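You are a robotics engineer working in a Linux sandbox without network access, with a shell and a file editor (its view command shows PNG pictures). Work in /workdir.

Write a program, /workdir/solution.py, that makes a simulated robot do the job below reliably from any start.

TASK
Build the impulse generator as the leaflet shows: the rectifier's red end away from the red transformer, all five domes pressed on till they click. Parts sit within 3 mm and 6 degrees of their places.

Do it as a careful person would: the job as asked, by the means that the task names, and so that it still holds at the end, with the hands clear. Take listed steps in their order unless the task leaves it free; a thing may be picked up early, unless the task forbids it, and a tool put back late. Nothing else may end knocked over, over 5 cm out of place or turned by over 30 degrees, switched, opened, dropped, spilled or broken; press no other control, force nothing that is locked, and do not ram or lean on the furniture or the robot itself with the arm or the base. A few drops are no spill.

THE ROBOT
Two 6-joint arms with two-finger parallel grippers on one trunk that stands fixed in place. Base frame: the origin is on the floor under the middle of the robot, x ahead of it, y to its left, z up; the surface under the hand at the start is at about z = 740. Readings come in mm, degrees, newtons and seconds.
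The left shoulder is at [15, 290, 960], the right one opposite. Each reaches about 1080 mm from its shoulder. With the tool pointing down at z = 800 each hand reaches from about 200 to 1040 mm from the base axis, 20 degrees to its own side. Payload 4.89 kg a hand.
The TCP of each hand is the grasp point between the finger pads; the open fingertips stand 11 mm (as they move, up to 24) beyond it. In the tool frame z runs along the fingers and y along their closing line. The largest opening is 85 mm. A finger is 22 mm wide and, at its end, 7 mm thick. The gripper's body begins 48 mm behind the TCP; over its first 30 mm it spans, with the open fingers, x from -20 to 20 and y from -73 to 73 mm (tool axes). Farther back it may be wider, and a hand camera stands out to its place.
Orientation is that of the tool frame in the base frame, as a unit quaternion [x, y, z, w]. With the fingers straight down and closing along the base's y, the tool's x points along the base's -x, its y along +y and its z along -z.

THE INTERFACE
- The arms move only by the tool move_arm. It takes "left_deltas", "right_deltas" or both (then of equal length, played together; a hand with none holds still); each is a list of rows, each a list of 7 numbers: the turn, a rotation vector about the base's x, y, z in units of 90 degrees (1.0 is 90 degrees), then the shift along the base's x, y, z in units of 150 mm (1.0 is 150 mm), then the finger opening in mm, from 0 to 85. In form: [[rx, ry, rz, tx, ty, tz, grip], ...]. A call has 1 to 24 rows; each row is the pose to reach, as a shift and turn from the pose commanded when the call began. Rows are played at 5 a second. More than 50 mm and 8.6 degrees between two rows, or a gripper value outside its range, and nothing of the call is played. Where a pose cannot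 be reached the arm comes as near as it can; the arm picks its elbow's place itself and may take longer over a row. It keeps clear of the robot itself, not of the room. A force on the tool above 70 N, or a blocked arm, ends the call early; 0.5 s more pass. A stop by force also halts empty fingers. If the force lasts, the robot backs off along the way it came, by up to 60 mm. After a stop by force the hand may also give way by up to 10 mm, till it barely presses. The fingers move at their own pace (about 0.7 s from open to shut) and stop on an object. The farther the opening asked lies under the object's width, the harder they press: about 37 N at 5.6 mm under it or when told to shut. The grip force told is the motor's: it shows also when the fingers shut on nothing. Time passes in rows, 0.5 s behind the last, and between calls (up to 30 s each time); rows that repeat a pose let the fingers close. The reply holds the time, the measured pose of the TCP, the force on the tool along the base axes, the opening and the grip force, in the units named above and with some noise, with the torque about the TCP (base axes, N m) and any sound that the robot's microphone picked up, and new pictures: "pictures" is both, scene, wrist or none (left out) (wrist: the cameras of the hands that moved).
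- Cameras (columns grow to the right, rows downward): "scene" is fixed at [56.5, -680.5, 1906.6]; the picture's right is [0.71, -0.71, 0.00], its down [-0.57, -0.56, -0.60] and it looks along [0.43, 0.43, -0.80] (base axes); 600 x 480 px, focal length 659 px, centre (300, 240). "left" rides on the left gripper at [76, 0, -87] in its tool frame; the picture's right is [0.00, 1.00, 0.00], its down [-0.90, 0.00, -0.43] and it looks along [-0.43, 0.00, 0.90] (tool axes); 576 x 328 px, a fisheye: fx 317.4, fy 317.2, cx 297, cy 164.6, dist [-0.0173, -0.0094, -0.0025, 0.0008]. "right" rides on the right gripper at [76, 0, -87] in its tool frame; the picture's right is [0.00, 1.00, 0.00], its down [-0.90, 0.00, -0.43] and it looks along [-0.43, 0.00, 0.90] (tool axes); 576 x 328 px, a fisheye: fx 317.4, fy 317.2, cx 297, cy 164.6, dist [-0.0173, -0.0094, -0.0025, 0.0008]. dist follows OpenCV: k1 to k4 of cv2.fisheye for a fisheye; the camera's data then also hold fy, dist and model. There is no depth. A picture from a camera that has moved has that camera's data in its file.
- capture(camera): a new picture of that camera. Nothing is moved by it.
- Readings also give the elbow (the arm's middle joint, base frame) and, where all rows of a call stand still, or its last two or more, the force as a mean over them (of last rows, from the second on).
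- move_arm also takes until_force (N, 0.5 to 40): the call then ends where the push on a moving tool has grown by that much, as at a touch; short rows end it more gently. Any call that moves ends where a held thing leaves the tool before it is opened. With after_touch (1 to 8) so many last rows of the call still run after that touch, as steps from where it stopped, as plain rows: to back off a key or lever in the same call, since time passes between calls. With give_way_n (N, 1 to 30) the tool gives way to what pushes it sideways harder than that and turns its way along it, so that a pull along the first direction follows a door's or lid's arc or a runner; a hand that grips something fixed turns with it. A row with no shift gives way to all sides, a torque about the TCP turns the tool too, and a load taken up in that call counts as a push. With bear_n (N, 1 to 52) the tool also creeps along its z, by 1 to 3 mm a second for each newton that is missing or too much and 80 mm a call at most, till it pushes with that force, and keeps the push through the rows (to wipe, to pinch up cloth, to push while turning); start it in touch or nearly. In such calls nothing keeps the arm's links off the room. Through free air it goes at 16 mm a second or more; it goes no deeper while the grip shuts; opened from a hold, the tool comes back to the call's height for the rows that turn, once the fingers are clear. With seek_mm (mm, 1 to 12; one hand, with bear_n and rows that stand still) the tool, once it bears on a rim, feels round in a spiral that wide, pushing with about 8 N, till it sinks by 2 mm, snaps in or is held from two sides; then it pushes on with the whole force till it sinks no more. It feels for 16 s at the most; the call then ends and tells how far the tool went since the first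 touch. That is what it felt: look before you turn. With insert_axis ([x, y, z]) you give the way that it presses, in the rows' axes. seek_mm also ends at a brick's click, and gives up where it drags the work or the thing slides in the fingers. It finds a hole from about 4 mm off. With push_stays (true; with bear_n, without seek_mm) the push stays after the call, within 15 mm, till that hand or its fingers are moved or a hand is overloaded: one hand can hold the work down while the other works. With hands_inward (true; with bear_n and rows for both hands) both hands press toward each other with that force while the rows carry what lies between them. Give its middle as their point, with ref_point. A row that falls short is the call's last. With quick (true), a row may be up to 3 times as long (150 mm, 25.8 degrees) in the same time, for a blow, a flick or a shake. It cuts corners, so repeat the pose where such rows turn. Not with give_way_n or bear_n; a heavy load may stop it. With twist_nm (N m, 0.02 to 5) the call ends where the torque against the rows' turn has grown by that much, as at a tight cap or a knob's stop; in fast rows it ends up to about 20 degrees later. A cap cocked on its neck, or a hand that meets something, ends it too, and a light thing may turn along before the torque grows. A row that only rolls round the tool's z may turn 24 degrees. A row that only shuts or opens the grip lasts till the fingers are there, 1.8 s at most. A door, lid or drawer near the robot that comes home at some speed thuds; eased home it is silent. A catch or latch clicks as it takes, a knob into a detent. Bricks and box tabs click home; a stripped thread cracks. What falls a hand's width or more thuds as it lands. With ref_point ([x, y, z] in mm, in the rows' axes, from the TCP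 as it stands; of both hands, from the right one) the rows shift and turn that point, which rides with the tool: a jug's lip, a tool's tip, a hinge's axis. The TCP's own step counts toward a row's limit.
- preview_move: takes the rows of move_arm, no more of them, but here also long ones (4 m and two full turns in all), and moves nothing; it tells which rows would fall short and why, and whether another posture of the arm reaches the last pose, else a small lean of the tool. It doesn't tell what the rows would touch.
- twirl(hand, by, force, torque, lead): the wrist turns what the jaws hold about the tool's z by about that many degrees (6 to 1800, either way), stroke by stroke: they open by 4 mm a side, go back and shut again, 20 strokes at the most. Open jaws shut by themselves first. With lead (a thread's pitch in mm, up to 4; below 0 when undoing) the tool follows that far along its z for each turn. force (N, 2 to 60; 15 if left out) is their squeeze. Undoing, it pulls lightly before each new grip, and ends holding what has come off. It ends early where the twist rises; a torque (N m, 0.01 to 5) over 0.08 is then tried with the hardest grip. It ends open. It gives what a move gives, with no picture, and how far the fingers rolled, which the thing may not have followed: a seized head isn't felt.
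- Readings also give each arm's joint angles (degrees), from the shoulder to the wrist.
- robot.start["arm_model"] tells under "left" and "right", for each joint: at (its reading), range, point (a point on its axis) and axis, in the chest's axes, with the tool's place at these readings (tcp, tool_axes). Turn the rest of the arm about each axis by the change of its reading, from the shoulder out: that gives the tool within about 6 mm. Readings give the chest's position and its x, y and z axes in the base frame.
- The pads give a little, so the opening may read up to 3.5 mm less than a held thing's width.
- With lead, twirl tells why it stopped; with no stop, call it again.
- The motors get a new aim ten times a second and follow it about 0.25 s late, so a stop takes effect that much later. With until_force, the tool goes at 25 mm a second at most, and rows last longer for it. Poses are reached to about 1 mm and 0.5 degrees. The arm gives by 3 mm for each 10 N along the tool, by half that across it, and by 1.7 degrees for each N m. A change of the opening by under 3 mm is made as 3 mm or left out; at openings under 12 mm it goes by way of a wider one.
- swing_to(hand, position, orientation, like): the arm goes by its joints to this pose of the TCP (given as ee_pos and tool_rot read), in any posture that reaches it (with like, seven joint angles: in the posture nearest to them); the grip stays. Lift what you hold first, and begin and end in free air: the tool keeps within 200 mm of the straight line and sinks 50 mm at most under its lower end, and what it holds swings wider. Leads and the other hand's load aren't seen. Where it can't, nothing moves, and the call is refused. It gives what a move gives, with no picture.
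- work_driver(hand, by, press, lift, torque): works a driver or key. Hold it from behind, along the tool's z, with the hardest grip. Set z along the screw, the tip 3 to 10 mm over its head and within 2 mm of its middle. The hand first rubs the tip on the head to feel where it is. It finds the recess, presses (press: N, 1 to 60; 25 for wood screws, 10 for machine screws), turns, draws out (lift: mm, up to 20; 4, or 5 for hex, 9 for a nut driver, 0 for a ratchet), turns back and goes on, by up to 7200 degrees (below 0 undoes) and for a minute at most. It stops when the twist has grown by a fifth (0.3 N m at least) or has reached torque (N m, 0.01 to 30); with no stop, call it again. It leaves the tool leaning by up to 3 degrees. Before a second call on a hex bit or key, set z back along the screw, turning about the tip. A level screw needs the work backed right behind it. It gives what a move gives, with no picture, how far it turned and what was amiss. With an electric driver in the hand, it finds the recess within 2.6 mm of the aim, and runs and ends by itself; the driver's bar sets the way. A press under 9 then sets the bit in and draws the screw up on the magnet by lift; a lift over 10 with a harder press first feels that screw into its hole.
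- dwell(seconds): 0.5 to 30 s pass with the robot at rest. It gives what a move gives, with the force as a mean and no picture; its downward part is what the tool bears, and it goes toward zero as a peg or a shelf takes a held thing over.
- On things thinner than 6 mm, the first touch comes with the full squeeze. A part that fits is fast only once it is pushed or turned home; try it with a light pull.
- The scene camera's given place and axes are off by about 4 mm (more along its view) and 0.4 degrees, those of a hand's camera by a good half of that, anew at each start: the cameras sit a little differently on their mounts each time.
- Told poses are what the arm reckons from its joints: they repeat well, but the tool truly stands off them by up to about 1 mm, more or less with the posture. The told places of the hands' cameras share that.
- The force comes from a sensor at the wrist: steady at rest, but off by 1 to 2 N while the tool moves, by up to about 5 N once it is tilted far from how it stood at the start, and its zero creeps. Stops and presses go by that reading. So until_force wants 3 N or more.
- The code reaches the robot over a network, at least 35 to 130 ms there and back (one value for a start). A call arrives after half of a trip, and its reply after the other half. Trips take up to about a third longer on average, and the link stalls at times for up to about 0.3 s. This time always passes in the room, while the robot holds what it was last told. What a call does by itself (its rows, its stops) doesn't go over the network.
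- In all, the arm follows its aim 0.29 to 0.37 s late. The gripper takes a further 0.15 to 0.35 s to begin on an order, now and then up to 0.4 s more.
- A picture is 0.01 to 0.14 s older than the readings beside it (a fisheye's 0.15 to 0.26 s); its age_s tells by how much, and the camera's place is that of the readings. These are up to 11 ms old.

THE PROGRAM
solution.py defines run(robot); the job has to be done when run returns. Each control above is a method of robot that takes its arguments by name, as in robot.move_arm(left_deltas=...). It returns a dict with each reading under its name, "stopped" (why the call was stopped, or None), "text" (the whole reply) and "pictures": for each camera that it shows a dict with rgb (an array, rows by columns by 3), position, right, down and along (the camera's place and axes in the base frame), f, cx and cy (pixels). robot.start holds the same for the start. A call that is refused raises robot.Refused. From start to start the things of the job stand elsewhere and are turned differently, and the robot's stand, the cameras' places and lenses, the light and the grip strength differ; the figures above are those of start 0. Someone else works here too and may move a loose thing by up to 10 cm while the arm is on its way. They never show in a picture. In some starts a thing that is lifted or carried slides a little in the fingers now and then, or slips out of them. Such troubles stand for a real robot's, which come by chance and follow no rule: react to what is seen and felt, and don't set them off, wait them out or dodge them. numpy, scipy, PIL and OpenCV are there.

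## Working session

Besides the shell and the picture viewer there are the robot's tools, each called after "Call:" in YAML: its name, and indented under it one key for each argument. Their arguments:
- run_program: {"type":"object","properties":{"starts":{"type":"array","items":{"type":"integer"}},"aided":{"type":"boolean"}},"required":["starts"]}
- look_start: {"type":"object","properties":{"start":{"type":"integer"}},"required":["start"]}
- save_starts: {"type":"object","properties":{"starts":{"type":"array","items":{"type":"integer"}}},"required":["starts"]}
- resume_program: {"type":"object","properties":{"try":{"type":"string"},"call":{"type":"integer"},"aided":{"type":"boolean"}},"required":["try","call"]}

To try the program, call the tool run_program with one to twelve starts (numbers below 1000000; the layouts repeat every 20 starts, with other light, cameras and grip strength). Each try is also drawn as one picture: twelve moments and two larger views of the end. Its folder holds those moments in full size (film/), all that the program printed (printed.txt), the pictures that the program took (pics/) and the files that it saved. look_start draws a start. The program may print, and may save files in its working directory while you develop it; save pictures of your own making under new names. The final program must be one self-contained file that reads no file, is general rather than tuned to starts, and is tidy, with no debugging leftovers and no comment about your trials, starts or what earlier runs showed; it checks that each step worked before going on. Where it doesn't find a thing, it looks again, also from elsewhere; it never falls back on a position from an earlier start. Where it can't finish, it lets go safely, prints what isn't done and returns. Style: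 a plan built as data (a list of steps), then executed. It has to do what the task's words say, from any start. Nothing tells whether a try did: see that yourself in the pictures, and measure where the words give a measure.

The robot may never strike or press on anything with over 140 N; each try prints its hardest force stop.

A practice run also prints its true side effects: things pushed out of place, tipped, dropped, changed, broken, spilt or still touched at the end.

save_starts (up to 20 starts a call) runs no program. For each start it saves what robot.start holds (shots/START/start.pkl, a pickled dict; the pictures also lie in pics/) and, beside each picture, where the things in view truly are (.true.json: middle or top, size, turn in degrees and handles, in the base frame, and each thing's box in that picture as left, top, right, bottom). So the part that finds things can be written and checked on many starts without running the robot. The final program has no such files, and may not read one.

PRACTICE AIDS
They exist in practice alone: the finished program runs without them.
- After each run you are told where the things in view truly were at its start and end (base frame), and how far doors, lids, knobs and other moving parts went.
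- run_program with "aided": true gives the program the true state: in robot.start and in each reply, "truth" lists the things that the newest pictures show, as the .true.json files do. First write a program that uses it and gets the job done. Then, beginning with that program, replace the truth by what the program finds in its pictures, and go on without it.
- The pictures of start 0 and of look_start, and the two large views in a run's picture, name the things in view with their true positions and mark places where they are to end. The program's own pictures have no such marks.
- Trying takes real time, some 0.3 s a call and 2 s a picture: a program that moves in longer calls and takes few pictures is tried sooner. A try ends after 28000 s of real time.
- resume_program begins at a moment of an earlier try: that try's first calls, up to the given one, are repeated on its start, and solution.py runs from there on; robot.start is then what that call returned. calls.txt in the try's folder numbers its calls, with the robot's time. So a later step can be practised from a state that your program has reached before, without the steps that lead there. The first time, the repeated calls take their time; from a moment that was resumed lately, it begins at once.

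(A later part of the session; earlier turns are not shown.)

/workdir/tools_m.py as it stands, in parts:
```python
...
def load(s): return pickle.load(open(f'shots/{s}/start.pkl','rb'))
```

View /workdir/pics/m.png

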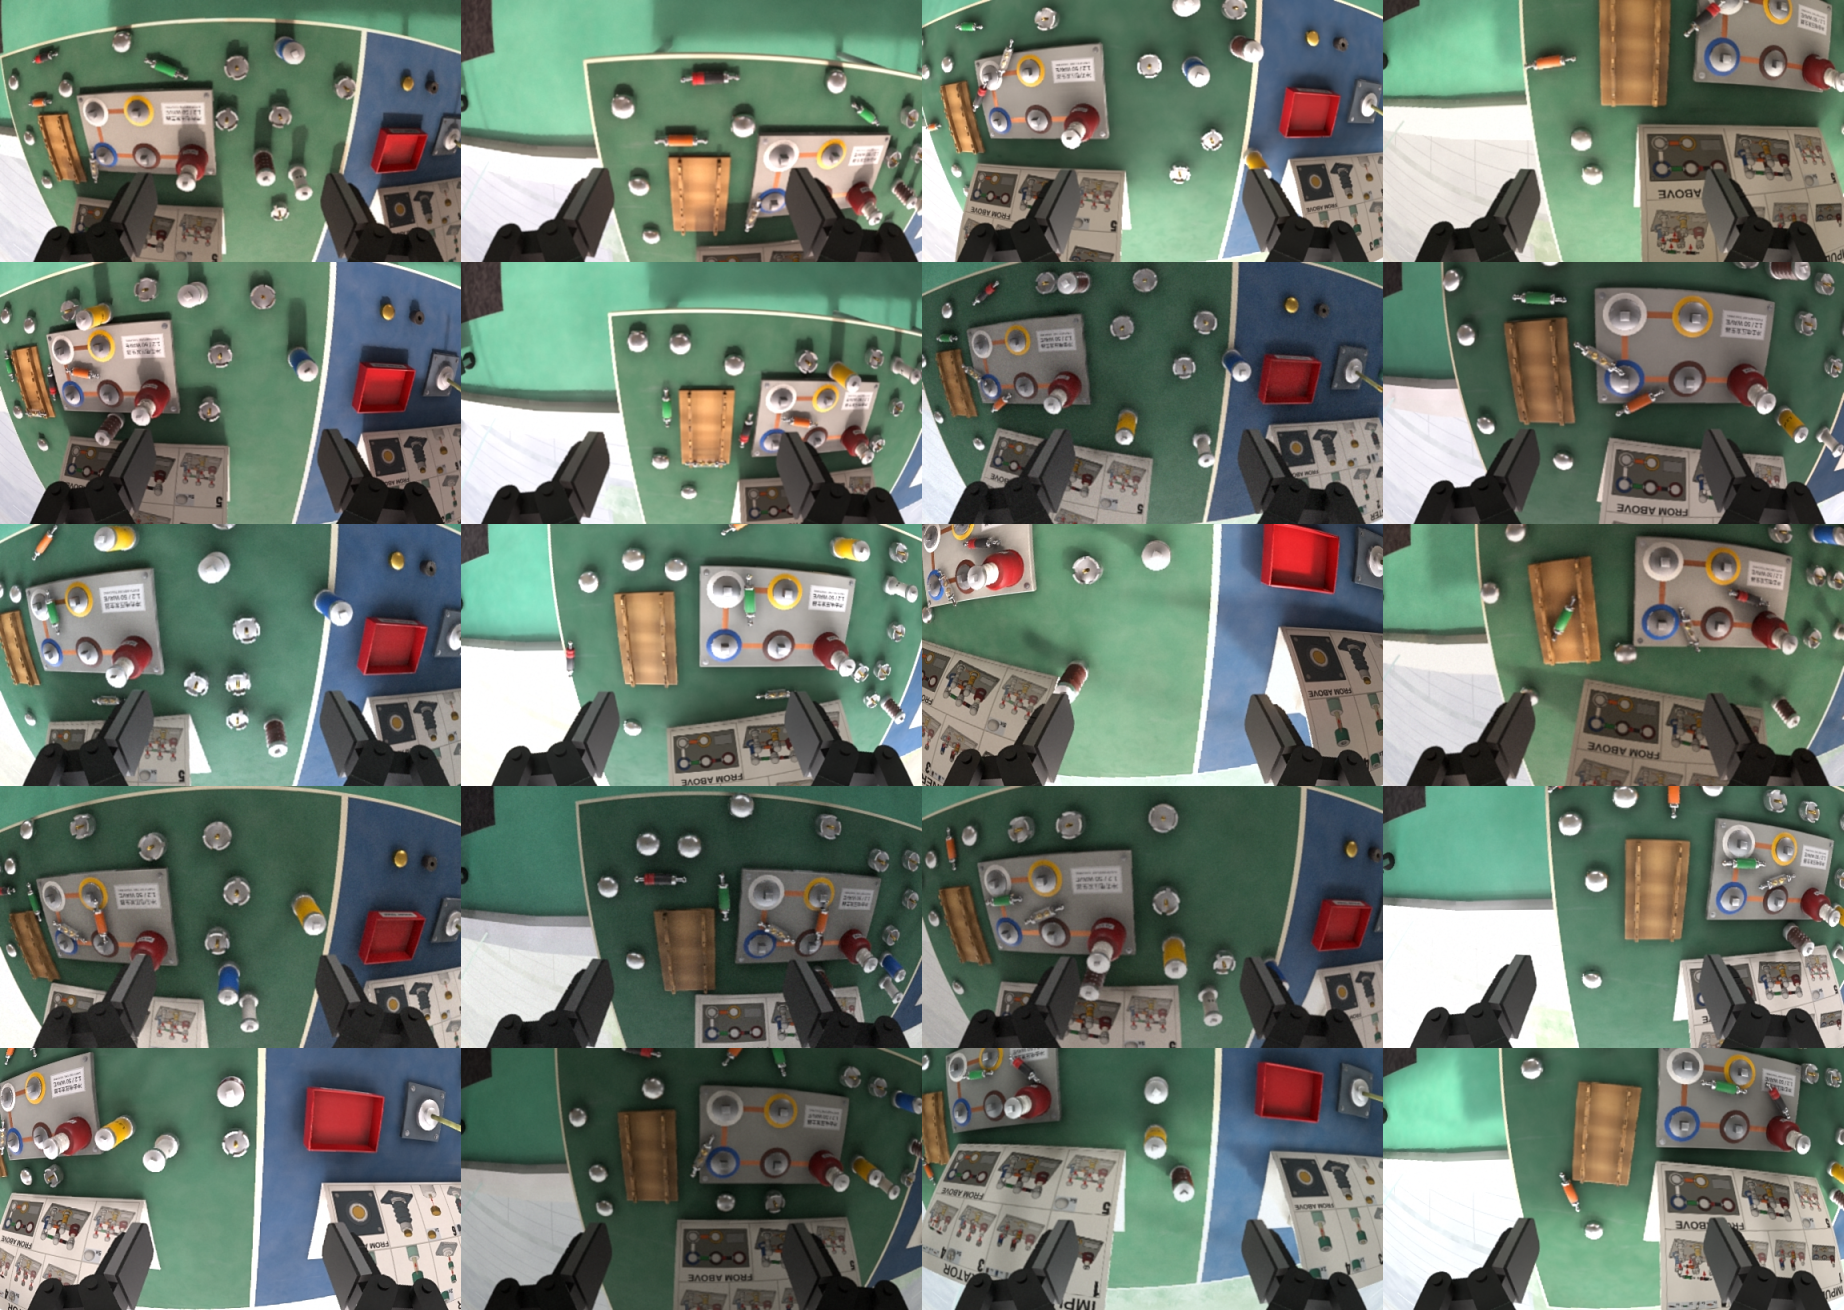

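```bash
cd /workdir; df -h . | tail -1; free -g | head -2; mkdir -p src; cat > src/00_base.py <<'E'
"""Build the impulse generator: columns, cups, sticks and domes, in the leaflet's order.

Lengths are in mm, angles in degrees, forces in N. A pose is a 4 x 4 matrix.
"""
import itertools
import math
from dataclasses import dataclass
from functools import cached_property

import cv2
import numpy as np
from scipy.spatial.transform import Rotation

# ------------------------------------------------------------------ geometry

X, Y, Z = np.eye(3)


def shift(vector):
    pose = np.eye(4)
    pose[:3, 3] = vector
    return pose


def turn(vector):
    """The pose turned by this rotation vector."""
    pose = np.eye(4)
    pose[:3, :3] = cv2.Rodrigues(np.radians(np.asarray(vector, float)))[0]
    return pose


def rotation_vector(pose):
    return Rotation.from_matrix(pose[:3, :3]).as_rotvec(degrees=True)


def nudge(six):
    """The pose for three shifts and three turns."""
    return shift(six[:3]) @ turn(six[3:6])


def inverse(pose):
    return np.linalg.inv(pose)


def apply(pose, points):
    return np.asarray(points) @ pose[:3, :3].T + pose[:3, 3]


def place_of(pose):
    return pose[:3, 3]


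def heading(vector):
    return math.degrees(math.atan2(vector[1], vector[0]))


def length(vectors):
    return np.linalg.norm(vectors, axis=-1)


def unit(vectors):
    return vectors / (length(vectors)[..., None] + 1e-12)


def wrap(angle, period=360):
    return (angle + period / 2) % period - period / 2


def swing(start, end):
    """The rotation vector of the least turn from one unit vector to another."""
    axis = np.cross(start, end)
    return unit(axis) * math.degrees(math.atan2(length(axis), start @ end))


def tool_pose(place, yaw=0.0, lean=0.0, roll=0.0):
    """Fingers down, turned by yaw; lean swings them away from the camera, roll sideways."""
    return shift(place) @ turn(Z * yaw) @ turn(Y * (180 - lean)) @ turn(X * roll)


def yaw_and_swing(tool):
    """Splits a tool's orientation into a yaw and a swing away from straight down."""
    off = swing(-Z, tool[:3, 2])
    return heading(-(turn(-off) @ tool)[:3, 0]), off


def between(start, end, share):
    """A tool pose on the way between two; the yaw never goes round the back."""
    (yaw0, off0), (yaw1, off1) = yaw_and_swing(start), yaw_and_swing(end)
    place = place_of(start) + share * (place_of(end) - place_of(start))
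    off = off0 + share * (off1 - off0)
    return shift(place) @ turn(off) @ tool_pose((0, 0, 0), yaw0 + share * (yaw1 - yaw0))


def fingertip(opening):
    """How far the fingertips stand beyond the TCP."""
    return float(np.interp(opening, (18, 30, 42, 60, 85), (24, 23.3, 22.1, 18.8, 10.6)))


def finger_boxes(opening):
    """The fingers and their links as boxes (low corner, high corner) in the tool frame."""
    half, tip = opening / 2, fingertip(opening)
    one_side = [((-11, half, tip - 32), (11, half + 7.5, tip)),
                ((-14, half, tip - 44), (14, half + 18, tip - 32)),
                ((-20, half, tip - 62), (20, half + 32, tip - 44)),
                ((-20, 0, -95), (20, max(62, half + 32), tip - 62))]
    boxes = np.array(one_side, float)
    mirrored = boxes.copy()
    mirrored[:, :, 1] = -boxes[:, ::-1, 1]
    return np.concatenate([boxes, mirrored])

E
cat > src/10_picture.py <<'E'

# ------------------------------------------------------------------ pictures

TABLE_TINT = np.exp([-0.40, 0.0, -0.18])    # the table's red, green and blue in white light


class Camera:
    """What is learnt about a hand's camera: its mount's error and its colour cast."""

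    def __init__(self):
        self.mount = np.zeros(6)
        self.gains = np.ones(3, np.float32)

    def balance(self, pictures):
        pixels = np.concatenate([p.smooth[::3, ::3].reshape(-1, 3) for p in pictures]) + 4
        tint = pixels / pixels[:, 1:2]
        table = ((tint[:, 0] > 0.55) & (tint[:, 0] < 0.83) & (tint[:, 2] > 0.68)
                 & (tint[:, 2] < 0.95) & (pixels[:, 1] > 40) & (pixels[:, 1] < 170))
        if table.any():
            self.gains = (TABLE_TINT / np.median(tint[table], axis=0)).astype(np.float32)


class Picture:
    """A fisheye picture from a hand, with the tool's pose and opening at that time."""

    def __init__(self, data, camera, tool, opening):
        self.data, self.camera, self.tool, self.opening = data, camera, tool, opening
        self.smooth = cv2.GaussianBlur(data['rgb'].astype(np.float32), (0, 0), 0.7)
        left, _, right = np.linalg.svd(np.array([data['right'], data['down'], data['along']]).T)
        self.told = shift(data['position'])
        self.told[:3, :3] = left @ right

    @property
    def pose(self):
        return self.told @ nudge(self.camera.mount)

    def project(self, points):
        data = self.data
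        x, y, z = np.moveaxis(apply(inverse(self.pose), points), -1, 0)
        radius = np.hypot(x, y) + 1e-9
        angle = np.arctan2(radius, z)
        scale = angle * np.polyval([*data['dist'][::-1], 1], angle * angle) / radius
        return np.stack([data['cx'] + data['f'] * scale * x,
                         data['cy'] + data['fy'] * scale * y], -1)

    def shows(self, points, pixels=None):
        """Which points lie inside the picture and not behind the fingers."""
        pixels = self.project(points) if pixels is None else pixels
        inside = ((pixels > 4) & (pixels < np.array(self.smooth.shape[1::-1]) - 5)).all(-1)
        to_tool = inverse(self.tool)
        eye = apply(to_tool, place_of(self.pose))
        rays = apply(to_tool, points[inside]) - eye + 1e-9
        free = np.ones(len(rays), bool)
        for low, high in finger_boxes(self.opening):
            first, second = (low - 0.7 - eye) / rays, (high + 0.7 - eye) / rays
            enter, leave = np.minimum(first, second).max(1), np.maximum(first, second).min(1)
            free &= (enter > leave) | (enter > 1)
        inside[inside] = free
        return inside

    def colours(self, pixels):
        return sample(self.smooth, pixels) * self.camera.gains


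def sample(image, pixels):
    """The image's values at these places, between its pixels too."""
    grid = pixels.reshape(-1, pixels.shape[-2], 2).astype(np.float32)
    values = cv2.remap(image, grid, None, cv2.INTER_LINEAR, borderMode=cv2.BORDER_REPLICATE)
    return values.reshape(pixels.shape[:-1] + image.shape[2:])

E
cat > src/50_hand.py <<'E'

# ------------------------------------------------------------------ the hands

class Hand:
    """One arm, moved by absolute poses of its tool."""

    def __init__(self, robot, side):
        self.robot, self.side, self.camera = robot, side, Camera()
        self.sign = 1 if side == 'left' else -1
        self.reply, self.heard, self.grip = robot.start, '', 85.0
        self.aim = self.tool
        model = robot.start['arm_model'][side]
        chest = np.eye(4)
        chest[:3, :3] = np.transpose(robot.start['chest axes'])
        chest[:3, 3] = robot.start['chest position']
        points, axes = apply(chest, model['point']), np.array(model['axis']) @ chest[:3, :3].T
        self.shoulder = points[0]
        self.stretch = sum(length(np.cross(points[b] - points[a], axes[1]))
                           for a, b in ((1, 3), (3, 4)))
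        self.sidestep = (points[5] - points[0]) @ axes[1]
        self.wrist_link = abs((points[6] - points[5]) @ axes[5])
        tcp = apply(chest, model['tcp'])
        self.tool_link = abs((tcp - points[5]) @ axes[6])

    def reading(self, name):
        return np.array(self.reply[f'{self.side}_{name}'], float)

    @property
    def tool(self):
        pose = shift(self.reading('ee_pos'))
        pose[:3, :3] = Rotation.from_quat(self.reading('tool_rot')).as_matrix()
        return pose

    @property
    def opening(self):
        return float(self.reading('grip_width'))

    def wrist(self, tool):
        """The wrist's two joints nearest the tool, and the way the arm points."""
        outer = place_of(tool) - self.tool_link * tool[:3, 2]
        ahead = outer - self.shoulder
        slant = math.asin(np.clip(self.sidestep / length(ahead[:2]), -1, 1))
        way = heading(ahead) - math.degrees(slant)
        across = turn(Z * way)[:3, 1]
        return outer, outer - self.wrist_link * unit(np.cross(tool[:3, 2], across)), way

    def reaches(self, tool):
        _, inner, way = self.wrist(tool)
        span = math.sqrt(max(length(inner - self.shoulder) ** 2 - self.sidestep ** 2, 0))
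        yaw = yaw_and_swing(tool)[0]
        return 230 < span < self.stretch - 14 and abs(yaw) < 160 and abs(yaw - way) < 160

    def move(self, goal, step=45.0, rest=0, **options):
        """Goes straight to the goal and rests so many rows. False if it was stopped on the way."""
        start = self.aim
        (yaw0, off0), (yaw1, off1) = yaw_and_swing(start), yaw_and_swing(goal)
        rows = max(length(place_of(goal) - place_of(start)) / step,
                   math.hypot(yaw1 - yaw0, length(off1 - off0)) / 8)
        ramp = [0.25, 0.6] if step > 20 and rows > 1.7 else []
        middle = max(math.ceil(rows - 2 * sum(ramp)), 1)
        shares = np.cumsum(ramp + [1] * middle + ramp[::-1] + [0] * rest)
        poses = [between(start, goal, share) for share in shares / shares[-1]]
        calls = np.array_split(np.arange(len(poses)), math.ceil(len(poses) / 24))
        return all(self.play([poses[i] for i in call],
                             **(options if call is calls[-1] else {**options, 'pictures': 'none'}))
                   for call in calls)

    def play(self, poses, **options):
        start = self.aim
        rows = [[*rotation_vector(pose @ inverse(start)) / 90,
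                 *(place_of(pose) - place_of(start)) / 150, self.grip] for pose in poses]
        self.reply = self.robot.move_arm(**{f'{self.side}_deltas': np.array(rows).tolist()},
                                         **options)
        text = self.reply['text']
        self.heard += ''.join(line for line in text.splitlines() if line.startswith('heard'))
        done = not self.reply['stopped'] and 'out of reach' not in text
        if done:
            self.aim = poses[-1]
        elif 'lies on the row' in text:
            way = place_of(poses[-1]) - place_of(start)
            gone = (place_of(self.tool) - place_of(start)) @ way / max(way @ way, 1e-6)
            self.aim = between(start, poses[-1], gone)
        else:
            self.aim = self.tool
        return done

    def set_grip(self, opening):
        self.grip = float(opening)
        self.play([self.aim] * 3)

    def look(self, goal=None):
        """Goes to the goal, comes to rest and takes a picture."""
        self.move(self.aim if goal is None else goal, rest=2)
        data = self.robot.capture(camera=self.side)['pictures'][self.side]
        return Picture(data, self.camera, self.tool, self.opening)

E
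cat > dev/collect.py <<'E'
import pickle, time
def run(robot):
    t0=time.time()
    H={s:Hand(robot,s) for s in('left','right')}; log=[]
    def keep(h,p,tag,**k): log.append(dict(tag=tag,side=h.side,data=p.data,tool=p.tool,opening=p.opening,**k))
    truth=robot.start['truth']; truth=truth['things'] if isinstance(truth,dict) else truth
    home={s:tool_pose((430,h.sign*480,1050)) for s,h in H.items()}
    for s,h in H.items(): h.move(home[s])
    rng=np.random.default_rng(int(robot.start['left_ee_pos'][0]*10))
    for s,h in H.items():
        for x,y in[(430,400),(430,130),(610,130),(750,130),(780,400),(610,400)]:
            g=tool_pose((x,y*h.sign,1050),0,-12); ok=h.reaches(g)
            keep(h,h.look(g),'survey')
            if not ok or 'out of reach' in h.reply['text']: print('reach',s,x,y,ok,h.reply['text'])
        for yaw in(-75,75):
            keep(h,h.look(tool_pose((600,0,1030),yaw,-10)),'calib')
        for t in truth:
            c=np.array(t['centre'])
            mine='left' if t['size'][2]>30 else 'right'
            if mine!=s: continue
            top=t['foot_top_z'][1]
            for k in range(2 if t['size'][0]>90 else 1):
                for dz,lean in((0,0),(0,8),(0,16)):
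                    yaw=rng.uniform(-50,50) if t['size'][0]<90 else wrap(t['yaw']+90*k,180)
                    if c[0]>800 : yaw=rng.uniform(-20,20)
                    g=tool_pose((c[0],c[1],max(top+55,885)),yaw,lean)
                    if h.reaches(shift(Z*50)@g): break
                else: continue
                if c[0]>830 and abs(c[1])<300: continue
                a=h.aim.copy(); a[2,3]=min(max(a[2,3],935),1030); h.move(a); a=g.copy(); a[2,3]=935; h.move(a)
                keep(h,h.look(g),'close',thing=t)
        a=h.aim.copy(); a[2,3]=935; h.move(a); h.move(tool_pose((450,h.sign*200,1030))); h.move(home[s])
    pickle.dump(dict(log=log,truth=truth),open('data.pkl','wb'))
    print('real',time.time()-t0,len(log))
E
cat src/00_base.py src/10_picture.py src/50_hand.py dev/collect.py > solution.py; python3 -c "
import pickle,solution as s
class R: start=pickle.load(open('shots/0/start.pkl','rb'))
for side in('left','right'):
    h=s.Hand(R,side); print(h.shoulder,h.stretch,h.sidestep,h.wrist_link,h.tool_link,h.wrist(h.tool),s.yaw_and_swing(h.tool))
print(s.tool_pose((0,0,0),0,10).round(2))
"
```

```text
/dev/vda        252G  1.5G   80G   2% /
               total        used        free      shared  buff/cache   available
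Mem:               3           0           3           0           0           3
[ 60.1 419.9 960. ] 817.0915826490823 -134.04503999999994 99.93707000000005 241.96551 (array([ 550.     ,  108.7    , 1354.76551]), array([ 455.54831522,  141.35420649, 1354.76551   ]), -19.07149176069433) (-0.0, array([ 0., -0.,  0.]))
[  60.1 -420.1  960. ] 816.9623680319048 133.96045999999998 100.03261000000002 242.0665799999999 (array([ 488.3       , -341.63173755, 1283.16464348]), array([ 389.1317971 , -328.50970104, 1283.11215512]), -7.5376469618823485) (-0.0, array([-0.22918281, -0.        ,  0.        ]))
[[-0.98  0.    0.17  0.  ]
 [ 0.    1.    0.    0.  ]
 [-0.17  0.   -0.98  0.  ]
 [ 0.    0.    0.    1.  ]]
```

Call:
run_program:
  starts: [0]
  aided: true

```text
start 0: the program ran to its end; ended at 176 s after 116 calls; force stops 0; side effects: none; picture: runs/006_start0/film.png
truly, at the start (base frame, mm): support insulator middle [746.0, 159.0, 787.0], turned 122.0 degrees; blue capacitor middle [521.0, 191.0, 787.0], turned 29.0 degrees; tail resistor middle [785.0, 237.0, 787.0], turned -88.0 degrees; yellow capacitor middle [821.0, 334.0, 787.0], turned -12.0 degrees; connecting cup middle [657.0, 87.0, 757.0], turned -98.0 degrees; connecting cup middle [558.0, 105.0, 757.0], turned 65.0 degrees; connecting cup middle [896.0, 208.0, 757.0], turned -145.0 degrees; connecting cup middle [589.0, 312.0, 757.0], turned 171.0 degrees; connecting cup middle [650.0, 187.0, 757.0], turned -57.0 degrees; rectifier stick middle [505.0, -324.0, 749.0], turned -87.0 degrees; green resistor middle [559.0, -26.0, 749.0], turned 64.0 degrees; spark gap tube middle [775.0, -233.0, 763.0], turned 170.0 degrees; orange resistor middle [611.0, -371.0, 749.0],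 turned -90.0 degrees; corona dome middle [708.0, -454.0, 752.0], turned 74.0 degrees; corona dome middle [549.0, -463.0, 752.0], turned 107.0 degrees; corona dome middle [584.0, -268.0, 752.0], turned 155.0 degrees
truly, at the end (base frame, mm): support insulator middle [746.0, 159.0, 787.0], turned 122.0 degrees; blue capacitor middle [521.0, 191.0, 787.0], turned 29.0 degrees; tail resistor middle [785.0, 237.0, 787.0], turned -88.0 degrees; yellow capacitor middle [821.0, 334.0, 787.0], turned -12.0 degrees; connecting cup middle [657.0, 87.0, 757.0], turned -98.0 degrees; connecting cup middle [558.0, 105.0, 757.0], turned 65.0 degrees; connecting cup middle [896.0, 208.0, 757.0], turned -145.0 degrees; connecting cup middle [589.0, 312.0, 757.0], turned 171.0 degrees; connecting cup middle [650.0, 187.0, 757.0], turned -57.0 degrees; rectifier stick middle [505.0, -324.0, 749.0], turned -87.0 degrees; green resistor middle [559.0, -26.0, 749.0], turned 64.0 degrees; orange resistor middle [611.0, -371.0, 749.0], turned -90.0 degrees; corona dome middle [708.0, -454.0, 752.0], turned 74.0 degrees; corona dome middle [549.0, -463.0, 752.0], turned 107.0 degrees; corona dome middle [584.0, -268.0, 752.0], turned 155.0 degrees; corona dome middle [852.0, -447.0, 752.0], turned -5.0 degrees
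real 209.42513608932495 35
```

Call:
run_program:
  starts: [1,2,3,5,6,7,8,9,10,11]
  aided: true

```text
start 1: the program ran to its end; ended at 156 s after 108 calls; force stops 0; side effects: none; picture: runs/007_start1/film.png
truly, at the start (base frame, mm): support insulator middle [844.0, -95.0, 787.0], turned 37.0 degrees; blue capacitor middle [951.0, 158.0, 787.0], turned 50.0 degrees; tail resistor middle [521.0, 214.0, 787.0], turned -70.0 degrees; yellow capacitor middle [782.0, 41.0, 787.0], turned -127.0 degrees; connecting cup middle [764.0, 192.0, 757.0], turned 77.0 degrees; connecting cup middle [662.0, 143.0, 757.0], turned -26.0 degrees; connecting cup middle [534.0, 51.0, 757.0], turned 47.0 degrees; connecting cup middle [565.0, 140.0, 757.0], turned 97.0 degrees; connecting cup middle [661.0, 61.0, 757.0], turned 153.0 degrees; rectifier stick middle [768.0, -535.0, 749.0], turned 70.0 degrees; green resistor middle [638.0, -554.0, 749.0], turned -31.0 degrees; spark gap tube middle [557.0, -386.0, 749.0], turned -131.0 degrees; orange resistor middle [696.0, -239.0, 763.0], turned -78.0 degrees; corona dome middle [882.0, -486.0, 752.0], turned 2.0 degrees; corona dome middle [831.0, -255.0, 752.0], turned -140.0 degrees; corona dome middle [892.0, -419.0, 752.0], turned -12.0 degrees
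truly, at the end (base frame, mm): support insulator middle [844.0, -95.0, 787.0], turned 37.0 degrees; blue capacitor middle [951.0, 158.0, 787.0], turned 50.0 degrees; tail resistor middle [521.0, 214.0, 787.0], turned -70.0 degrees; yellow capacitor middle [782.0, 41.0, 787.0], turned -127.0 degrees; connecting cup middle [764.0, 192.0, 757.0], turned 77.0 degrees; connecting cup middle [662.0, 143.0, 757.0], turned -26.0 degrees; connecting cup middle [534.0, 51.0, 757.0], turned 47.0 degrees; connecting cup middle [565.0, 140.0, 757.0], turned 97.0 degrees; connecting cup middle [661.0, 61.0, 757.0], turned 153.0 degrees; rectifier stick middle [768.0, -535.0, 749.0], turned 70.0 degrees; green resistor middle [638.0, -554.0, 749.0], turned -31.0 degrees; spark gap tube middle [557.0, -386.0, 749.0], turned -131.0 degrees; orange resistor middle [696.0, -239.0, 763.0], turned -78.0 degrees; corona dome middle [882.0, -486.0, 752.0], turned 2.0 degrees; corona dome middle [831.0, -255.0, 752.0], turned -140.0 degrees; corona dome middle [892.0, -419.0, 752.0], turned -12.0 degrees
real 224.1440999507904 33

start 2: the program ran to its end; ended at 181 s after 120 calls; force stops 0; side effects: none; picture: runs/007_start2/film.png
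truly, at the start (base frame, mm): support insulator middle [504.0, 311.0, 787.0], turned 62.0 degrees; blue capacitor middle [546.0, 224.0, 787.0], turned -112.0 degrees; tail resistor middle [434.0, 206.0, 787.0], turned 126.0 degrees; yellow capacitor middle [740.0, 367.0, 787.0], turned 41.0 degrees; connecting cup middle [443.0, -43.0, 757.0], turned 25.0 degrees; connecting cup middle [543.0, 146.0, 757.0], turned 143.0 degrees; connecting cup middle [691.0, 267.0, 757.0], turned -93.0 degrees; connecting cup middle [772.0, 206.0, 757.0], turned -53.0 degrees; connecting cup middle [433.0, 295.0, 757.0], turned -6.0 degrees; rectifier stick middle [582.0, -233.0, 763.0], turned 137.0 degrees; green resistor middle [421.0, -250.0, 749.0], turned 77.0 degrees; spark gap tube middle [509.0, -141.0, 763.0], turned -31.0 degrees; orange resistor middle [658.0, -478.0, 749.0], turned -84.0 degrees; corona dome middle [875.0, -417.0, 752.0], turned -32.0 degrees; corona dome middle [497.0, -449.0, 752.0], turned 172.0 degrees; corona dome middle [799.0, -433.0, 752.0], turned -127.0 degrees
truly, at the end (base frame, mm): support insulator middle [504.0, 311.0, 787.0], turned 62.0 degrees; blue capacitor middle [546.0, 224.0, 787.0], turned -112.0 degrees; tail resistor middle [434.0, 206.0, 787.0], turned 126.0 degrees; yellow capacitor middle [740.0, 367.0, 787.0], turned 41.0 degrees; connecting cup middle [443.0, -43.0, 757.0], turned 25.0 degrees; connecting cup middle [543.0, 146.0, 757.0], turned 143.0 degrees; connecting cup middle [691.0, 267.0, 757.0], turned -93.0 degrees; connecting cup middle [772.0, 206.0, 757.0], turned -53.0 degrees; connecting cup middle [433.0, 295.0, 757.0], turned -6.0 degrees; rectifier stick middle [582.0, -233.0, 763.0], turned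 137.0 degrees; green resistor middle [421.0, -250.0, 749.0], turned 77.0 degrees; spark gap tube middle [509.0, -141.0, 763.0], turned -31.0 degrees; orange resistor middle [658.0, -478.0, 749.0], turned -84.0 degrees; corona dome middle [875.0, -417.0, 752.0], turned -32.0 degrees; corona dome middle [497.0, -449.0, 752.0], turned 172.0 degrees; corona dome middle [799.0, -433.0, 752.0], turned -127.0 degrees
real 252.227210521698 36

start 3: the program ran to its end; ended at 182 s after 120 calls; force stops 0; side effects: none; picture: runs/007_start3/film.png
truly, at the start (base frame, mm): support insulator middle [548.0, 124.0, 787.0], turned 92.0 degrees; blue capacitor middle [579.0, 249.0, 787.0], turned -101.0 degrees; tail resistor middle [373.0, 24.0, 787.0], turned -76.0 degrees; yellow capacitor middle [439.0, 184.0, 787.0], turned 108.0 degrees; connecting cup middle [389.0, -194.0, 757.0], turned 170.0 degrees; connecting cup middle [649.0, 53.0, 757.0], turned 167.0 degrees; connecting cup middle [477.0, 61.0, 757.0], turned 94.0 degrees; connecting cup middle [656.0, 175.0, 757.0], turned 109.0 degrees; connecting cup middle [458.0, 275.0, 757.0], turned -115.0 degrees; rectifier stick middle [553.0, -277.0, 763.0], turned 110.0 degrees; green resistor middle [624.0, -107.0, 763.0], turned 113.0 degrees; spark gap tube middle [555.0, -547.0, 749.0], turned -167.0 degrees; orange resistor middle [449.0, -405.0, 749.0], turned 88.0 degrees; corona dome middle [447.0, -514.0, 752.0], turned -37.0 degrees; corona dome middle [822.0, -454.0, 752.0], turned -84.0 degrees; corona dome middle [394.0, -363.0, 752.0], turned -143.0 degrees
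truly, at the end (base frame, mm): support insulator middle [548.0, 124.0, 787.0], turned 92.0 degrees; blue capacitor middle [579.0, 249.0, 787.0], turned -101.0 degrees; tail resistor middle [373.0, 24.0, 787.0], turned -76.0 degrees; yellow capacitor middle [439.0, 184.0, 787.0], turned 108.0 degrees; connecting cup middle [389.0, -194.0, 757.0], turned 170.0 degrees; connecting cup middle [649.0, 53.0, 757.0], turned 167.0 degrees; connecting cup middle [477.0, 61.0, 757.0], turned 94.0 degrees; connecting cup middle [656.0, 175.0, 757.0], turned 109.0 degrees; connecting cup middle [458.0, 275.0, 757.0], turned -115.0 degrees; rectifier stick middle [553.0, -277.0, 763.0], turned 110.0 degrees; green resistor middle [624.0, -107.0, 763.0], turned 113.0 degrees; spark gap tube middle [555.0, -547.0, 749.0], turned -167.0 degrees; orange resistor middle [449.0, -405.0, 749.0], turned 88.0 degrees; corona dome middle [447.0, -514.0, 752.0], turned -37.0 degrees; corona dome middle [822.0, -454.0, 752.0], turned -84.0 degrees; corona dome middle [394.0, -363.0, 752.0], turned -143.0 degrees
real 255.4916009902954 36

start 5: the program ran to its end; ended at 186 s after 120 calls; force stops 0; side effects: none; picture: runs/007_start5/film.png
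truly, at the start (base frame, mm): support insulator middle [465.0, 179.0, 787.0], turned 154.0 degrees; blue capacitor middle [630.0, 176.0, 787.0], turned -110.0 degrees; tail resistor middle [603.0, 303.0, 787.0], turned 171.0 degrees; yellow capacitor middle [602.0, 89.0, 787.0], turned 32.0 degrees; connecting cup middle [373.0, 0.0, 757.0], turned 175.0 degrees; connecting cup middle [732.0, 207.0, 757.0], turned -19.0 degrees; connecting cup middle [436.0, 286.0, 757.0], turned -167.0 degrees; connecting cup middle [358.0, 141.0, 757.0], turned -178.0 degrees; connecting cup middle [545.0, 185.0, 757.0], turned 85.0 degrees; rectifier stick middle [653.0, -61.0, 759.0], turned -163.0 degrees; green resistor middle [519.0, -235.0, 763.0], turned -20.0 degrees; spark gap tube middle [616.0, -464.0, 749.0], turned -23.0 degrees; orange resistor middle [408.0, -300.0, 749.0], turned -47.0 degrees; corona dome middle [434.0, -385.0, 752.0], turned 155.0 degrees; corona dome middle [751.0, -385.0, 752.0], turned -17.0 degrees; corona dome middle [397.0, -460.0, 752.0], turned -93.0 degrees
truly, at the end (base frame, mm): support insulator middle [465.0, 179.0, 787.0], turned 154.0 degrees; blue capacitor middle [630.0, 176.0, 787.0], turned -110.0 degrees; tail resistor middle [603.0, 303.0, 787.0], turned 171.0 degrees; yellow capacitor middle [602.0, 89.0, 787.0], turned 32.0 degrees; connecting cup middle [373.0, 0.0, 757.0], turned 175.0 degrees; connecting cup middle [732.0, 207.0, 757.0], turned -19.0 degrees; connecting cup middle [436.0, 286.0, 757.0], turned -167.0 degrees; connecting cup middle [358.0, 141.0, 757.0], turned -178.0 degrees; connecting cup middle [545.0, 185.0, 757.0], turned 85.0 degrees; rectifier stick middle [653.0, -61.0, 759.0], turned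 -163.0 degrees; green resistor middle [519.0, -235.0, 763.0], turned -20.0 degrees; spark gap tube middle [616.0, -464.0, 749.0], turned -23.0 degrees; orange resistor middle [408.0, -300.0, 749.0], turned -47.0 degrees; corona dome middle [434.0, -385.0, 752.0], turned 155.0 degrees; corona dome middle [751.0, -385.0, 752.0], turned -17.0 degrees; corona dome middle [397.0, -460.0, 752.0], turned -93.0 degrees
real 249.3357219696045 36

start 6: the program ran to its end; ended at 179 s after 120 calls; force stops 0; side effects: none; picture: runs/007_start6/film.png
truly, at the start (base frame, mm): support insulator middle [488.0, 161.0, 787.0], turned 30.0 degrees; blue capacitor middle [640.0, 449.0, 787.0], turned -174.0 degrees; tail resistor middle [835.0, 403.0, 787.0], turned 110.0 degrees; yellow capacitor middle [774.0, 239.0, 787.0], turned -21.0 degrees; connecting cup middle [567.0, 390.0, 757.0], turned 129.0 degrees; connecting cup middle [656.0, 354.0, 757.0], turned 51.0 degrees; connecting cup middle [491.0, 282.0, 757.0], turned 9.0 degrees; connecting cup middle [480.0, 94.0, 757.0], turned -93.0 degrees; connecting cup middle [577.0, 239.0, 757.0], turned -121.0 degrees; rectifier stick middle [476.0, -68.0, 749.0], turned 113.0 degrees; green resistor middle [560.0, -228.0, 749.0], turned 82.0 degrees; spark gap tube middle [657.0, -134.0, 763.0], turned -124.0 degrees; orange resistor middle [734.0, -70.0, 763.0], turned 121.0 degrees; corona dome middle [793.0, -373.0, 752.0], turned -85.0 degrees; corona dome middle [505.0, -395.0, 752.0], turned 29.0 degrees; corona dome middle [608.0, -373.0, 752.0], turned 164.0 degrees
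truly, at the end (base frame, mm): support insulator middle [488.0, 161.0, 787.0], turned 30.0 degrees; blue capacitor middle [640.0, 449.0, 787.0], turned -174.0 degrees; tail resistor middle [835.0, 403.0, 787.0], turned 110.0 degrees; yellow capacitor middle [774.0, 239.0, 787.0], turned -21.0 degrees; connecting cup middle [567.0, 390.0, 757.0], turned 129.0 degrees; connecting cup middle [656.0, 354.0, 757.0], turned 51.0 degrees; connecting cup middle [491.0, 282.0, 757.0], turned 9.0 degrees; connecting cup middle [480.0, 94.0, 757.0], turned -93.0 degrees; connecting cup middle [577.0, 239.0, 757.0], turned -121.0 degrees; rectifier stick middle [476.0, -68.0, 749.0], turned 113.0 degrees; green resistor middle [560.0, -228.0, 749.0], turned 82.0 degrees; spark gap tube middle [657.0, -134.0, 763.0], turned -124.0 degrees; orange resistor middle [734.0, -70.0, 763.0], turned 121.0 degrees; corona dome middle [793.0, -373.0, 752.0], turned -85.0 degrees; corona dome middle [505.0, -395.0, 752.0], turned 29.0 degrees; corona dome middle [608.0, -373.0, 752.0], turned 164.0 degrees
real 251.48833680152893 36

start 7: the program ran to its end; ended at 174 s after 116 calls; force stops 0; side effects: none; picture: runs/007_start7/film.png
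truly, at the start (base frame, mm): support insulator middle [568.0, 272.0, 787.0], turned 155.0 degrees; blue capacitor middle [768.0, 476.0, 787.0], turned -128.0 degrees; tail resistor middle [575.0, 470.0, 787.0], turned -24.0 degrees; yellow capacitor middle [480.0, 489.0, 787.0], turned -76.0 degrees; connecting cup middle [760.0, 307.0, 757.0], turned -33.0 degrees; connecting cup middle [682.0, 269.0, 757.0], turned 74.0 degrees; connecting cup middle [444.0, 52.0, 757.0], turned 177.0 degrees; connecting cup middle [410.0, 304.0, 757.0], turned 144.0 degrees; connecting cup middle [512.0, 402.0, 757.0], turned 15.0 degrees; rectifier stick middle [649.0, -122.0, 749.0], turned 175.0 degrees; green resistor middle [558.0, -291.0, 749.0], turned 144.0 degrees; spark gap tube middle [721.0, 98.0, 749.0], turned -56.0 degrees; orange resistor middle [710.0, -264.0, 749.0], turned -180.0 degrees; corona dome middle [441.0, -137.0, 752.0], turned 16.0 degrees; corona dome middle [831.0, -275.0, 752.0], turned 81.0 degrees; corona dome middle [449.0, -208.0, 752.0], turned 170.0 degrees
truly, at the end (base frame, mm): support insulator middle [568.0, 272.0, 787.0], turned 155.0 degrees; blue capacitor middle [768.0, 476.0, 787.0], turned -128.0 degrees; tail resistor middle [575.0, 470.0, 787.0], turned -24.0 degrees; yellow capacitor middle [480.0, 489.0, 787.0], turned -76.0 degrees; connecting cup middle [760.0, 307.0, 757.0], turned -33.0 degrees; connecting cup middle [682.0, 269.0, 757.0], turned 74.0 degrees; connecting cup middle [444.0, 52.0, 757.0], turned 177.0 degrees; connecting cup middle [410.0, 304.0, 757.0], turned 144.0 degrees; connecting cup middle [512.0, 402.0, 757.0], turned 15.0 degrees; rectifier stick middle [649.0, -122.0, 749.0], turned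 175.0 degrees; green resistor middle [558.0, -291.0, 749.0], turned 144.0 degrees; spark gap tube middle [721.0, 98.0, 749.0], turned -56.0 degrees; orange resistor middle [710.0, -264.0, 749.0], turned -180.0 degrees; corona dome middle [441.0, -137.0, 752.0], turned 16.0 degrees; corona dome middle [831.0, -275.0, 752.0], turned 81.0 degrees; corona dome middle [449.0, -208.0, 752.0], turned 170.0 degrees
real 244.92177987098694 35

start 8: the program ran to its end; ended at 185 s after 120 calls; force stops 0; side effects: none; picture: runs/007_start8/film.png
truly, at the start (base frame, mm): support insulator middle [808.0, 219.0, 787.0], turned -57.0 degrees; blue capacitor middle [554.0, 287.0, 787.0], turned -159.0 degrees; tail resistor middle [500.0, 114.0, 787.0], turned -55.0 degrees; yellow capacitor middle [446.0, -32.0, 787.0], turned -105.0 degrees; connecting cup middle [786.0, 145.0, 757.0], turned -109.0 degrees; connecting cup middle [702.0, 146.0, 757.0], turned -128.0 degrees; connecting cup middle [425.0, 125.0, 757.0], turned 28.0 degrees; connecting cup middle [706.0, 72.0, 757.0], turned 13.0 degrees; connecting cup middle [603.0, 159.0, 757.0], turned 148.0 degrees; rectifier stick middle [678.0, -562.0, 749.0], turned 165.0 degrees; green resistor middle [557.0, -205.0, 763.0], turned -175.0 degrees; spark gap tube middle [759.0, -125.0, 749.0], turned 94.0 degrees; orange resistor middle [419.0, -218.0, 749.0], turned 125.0 degrees; corona dome middle [854.0, -445.0, 752.0], turned -35.0 degrees; corona dome middle [506.0, -330.0, 752.0], turned 8.0 degrees; corona dome middle [380.0, -469.0, 752.0], turned 104.0 degrees
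truly, at the end (base frame, mm): support insulator middle [808.0, 219.0, 787.0], turned -57.0 degrees; blue capacitor middle [554.0, 287.0, 787.0], turned -159.0 degrees; tail resistor middle [500.0, 114.0, 787.0], turned -55.0 degrees; yellow capacitor middle [446.0, -32.0, 787.0], turned -105.0 degrees; connecting cup middle [786.0, 145.0, 757.0], turned -109.0 degrees; connecting cup middle [702.0, 146.0, 757.0], turned -128.0 degrees; connecting cup middle [425.0, 125.0, 757.0], turned 28.0 degrees; connecting cup middle [706.0, 72.0, 757.0], turned 13.0 degrees; connecting cup middle [603.0, 159.0, 757.0], turned 148.0 degrees; rectifier stick middle [678.0, -562.0, 749.0], turned 165.0 degrees; green resistor middle [557.0, -205.0, 763.0], turned -175.0 degrees; spark gap tube middle [759.0, -125.0, 749.0], turned 94.0 degrees; orange resistor middle [419.0, -218.0, 749.0], turned 125.0 degrees; corona dome middle [854.0, -445.0, 752.0], turned -35.0 degrees; corona dome middle [506.0, -330.0, 752.0], turned 8.0 degrees; corona dome middle [380.0, -469.0, 752.0], turned 104.0 degrees
real 258.98519945144653 36

start 9: the program ran to its end; ended at 184 s after 120 calls; force stops 0; side effects: none; picture: runs/007_start9/film.png
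truly, at the start (base frame, mm): support insulator middle [786.0, -137.0, 787.0], turned -105.0 degrees; blue capacitor middle [502.0, 259.0, 787.0], turned 41.0 degrees; tail resistor middle [766.0, 34.0, 787.0], turned -162.0 degrees; yellow capacitor middle [487.0, 170.0, 787.0], turned 141.0 degrees; connecting cup middle [469.0, -53.0, 757.0], turned 156.0 degrees; connecting cup middle [660.0, 103.0, 757.0], turned -161.0 degrees; connecting cup middle [469.0, 54.0, 757.0], turned -57.0 degrees; connecting cup middle [549.0, 90.0, 757.0], turned -87.0 degrees; connecting cup middle [609.0, 286.0, 757.0], turned -157.0 degrees; rectifier stick middle [715.0, -390.0, 766.0], turned -90.0 degrees; green resistor middle [713.0, -532.0, 749.0], turned -93.0 degrees; spark gap tube middle [539.0, -329.0, 749.0], turned -6.0 degrees; orange resistor middle [652.0, -237.0, 763.0], turned -104.0 degrees; corona dome middle [949.0, -486.0, 752.0], turned 22.0 degrees; corona dome middle [862.0, -378.0, 752.0], turned -39.0 degrees; corona dome middle [543.0, -459.0, 752.0], turned -56.0 degrees
truly, at the end (base frame, mm): blue capacitor middle [502.0, 259.0, 787.0], turned 41.0 degrees; tail resistor middle [766.0, 34.0, 787.0], turned -162.0 degrees; yellow capacitor middle [487.0, 170.0, 787.0], turned 141.0 degrees; connecting cup middle [469.0, -53.0, 757.0], turned 156.0 degrees; connecting cup middle [660.0, 103.0, 757.0], turned -161.0 degrees; connecting cup middle [469.0, 54.0, 757.0], turned -57.0 degrees; connecting cup middle [549.0, 90.0, 757.0], turned -87.0 degrees; connecting cup middle [609.0, 286.0, 757.0], turned -157.0 degrees; rectifier stick middle [715.0, -390.0, 766.0], turned -90.0 degrees; green resistor middle [713.0, -532.0, 749.0], turned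 -93.0 degrees; spark gap tube middle [539.0, -329.0, 749.0], turned -6.0 degrees; orange resistor middle [652.0, -237.0, 763.0], turned -104.0 degrees; corona dome middle [949.0, -486.0, 752.0], turned 22.0 degrees; corona dome middle [862.0, -378.0, 752.0], turned -39.0 degrees; corona dome middle [543.0, -459.0, 752.0], turned -56.0 degrees; corona dome middle [461.0, -476.0, 752.0], turned 171.0 degrees
real 254.54380869865417 36

start 10: the program ran to its end; ended at 182 s after 120 calls; force stops 0; side effects: none; picture: runs/007_start10/film.png
truly, at the start (base frame, mm): support insulator middle [786.0, 220.0, 787.0], turned 97.0 degrees; blue capacitor middle [387.0, 228.0, 787.0], turned 102.0 degrees; tail resistor middle [593.0, 360.0, 787.0], turned 58.0 degrees; yellow capacitor middle [370.0, 329.0, 787.0], turned 66.0 degrees; connecting cup middle [408.0, 125.0, 757.0], turned 98.0 degrees; connecting cup middle [613.0, 257.0, 757.0], turned -4.0 degrees; connecting cup middle [474.0, 303.0, 757.0], turned -174.0 degrees; connecting cup middle [372.0, 3.0, 757.0], turned 118.0 degrees; connecting cup middle [477.0, 233.0, 757.0], turned -84.0 degrees; rectifier stick middle [541.0, 64.0, 763.0], turned -100.0 degrees; green resistor middle [587.0, -261.0, 757.0], turned 151.0 degrees; spark gap tube middle [605.0, -44.0, 763.0], turned -154.0 degrees; orange resistor middle [354.0, -255.0, 749.0], turned -120.0 degrees; corona dome middle [656.0, -154.0, 752.0], turned -177.0 degrees; corona dome middle [428.0, -339.0, 752.0], turned 85.0 degrees; corona dome middle [756.0, -354.0, 752.0], turned -81.0 degrees
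truly, at the end (base frame, mm): support insulator middle [786.0, 220.0, 787.0], turned 97.0 degrees; blue capacitor middle [387.0, 228.0, 787.0], turned 102.0 degrees; tail resistor middle [593.0, 360.0, 787.0], turned 58.0 degrees; yellow capacitor middle [370.0, 329.0, 787.0], turned 66.0 degrees; connecting cup middle [408.0, 125.0, 757.0], turned 98.0 degrees; connecting cup middle [613.0, 257.0, 757.0], turned -4.0 degrees; connecting cup middle [474.0, 303.0, 757.0], turned -174.0 degrees; connecting cup middle [372.0, 3.0, 757.0], turned 118.0 degrees; connecting cup middle [477.0, 233.0, 757.0], turned -84.0 degrees; rectifier stick middle [541.0, 64.0, 763.0], turned -100.0 degrees; green resistor middle [587.0, -261.0, 757.0], turned 151.0 degrees; spark gap tube middle [605.0, -44.0, 763.0], turned -154.0 degrees; orange resistor middle [354.0, -255.0, 749.0], turned -120.0 degrees; corona dome middle [656.0, -154.0, 752.0], turned -177.0 degrees; corona dome middle [428.0, -339.0, 752.0], turned 85.0 degrees; corona dome middle [756.0, -354.0, 752.0], turned -81.0 degrees
real 263.5784614086151 36

start 11: the program ran to its end; ended at 180 s after 120 calls; force stops 0; side effects: none; picture: runs/007_start11/film.png
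truly, at the start (base frame, mm): support insulator middle [778.0, 104.0, 787.0], turned 158.0 degrees; blue capacitor middle [891.0, 422.0, 787.0], turned -25.0 degrees; tail resistor middle [646.0, 319.0, 787.0], turned -130.0 degrees; yellow capacitor middle [501.0, 152.0, 787.0], turned 145.0 degrees; connecting cup middle [548.0, 326.0, 757.0], turned -146.0 degrees; connecting cup middle [516.0, 428.0, 757.0], turned -159.0 degrees; connecting cup middle [475.0, 242.0, 757.0], turned 108.0 degrees; connecting cup middle [785.0, 355.0, 757.0], turned -168.0 degrees; connecting cup middle [644.0, 411.0, 757.0], turned 68.0 degrees; rectifier stick middle [771.0, -27.0, 753.0], turned 36.0 degrees; green resistor middle [586.0, 17.0, 763.0], turned -156.0 degrees; spark gap tube middle [755.0, -84.0, 758.0], turned 9.0 degrees; orange resistor middle [570.0, -343.0, 749.0], turned -24.0 degrees; corona dome middle [830.0, -303.0, 752.0], turned -57.0 degrees; corona dome middle [751.0, -299.0, 752.0], turned 151.0 degrees; corona dome middle [463.0, 32.0, 752.0], turned 138.0 degrees
truly, at the end (base frame, mm): support insulator middle [778.0, 104.0, 787.0], turned 158.0 degrees; blue capacitor middle [891.0, 422.0, 787.0], turned -25.0 degrees; tail resistor middle [646.0, 319.0, 787.0], turned -130.0 degrees; yellow capacitor middle [501.0, 152.0, 787.0], turned 145.0 degrees; connecting cup middle [548.0, 326.0, 757.0], turned -146.0 degrees; connecting cup middle [516.0, 428.0, 757.0], turned -159.0 degrees; connecting cup middle [475.0, 242.0, 757.0], turned 108.0 degrees; connecting cup middle [785.0, 355.0, 757.0], turned -168.0 degrees; connecting cup middle [644.0, 411.0, 757.0], turned 68.0 degrees; rectifier stick middle [771.0, -27.0, 753.0], turned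 36.0 degrees; green resistor middle [586.0, 17.0, 763.0], turned -156.0 degrees; spark gap tube middle [755.0, -84.0, 758.0], turned 9.0 degrees; orange resistor middle [570.0, -343.0, 749.0], turned -24.0 degrees; corona dome middle [830.0, -303.0, 752.0], turned -57.0 degrees; corona dome middle [751.0, -299.0, 752.0], turned 151.0 degrees; corona dome middle [463.0, 32.0, 752.0], turned 138.0 degrees
real 249.37884402275085 36
```

```bash
ls /workdir/runs
```

```text
002_start1
003_start4
004_start4
005_start4
006_start0
007_start1
007_start10
007_start11
007_start2
007_start3
007_start5
007_start6
007_start7
007_start8
007_start9
```

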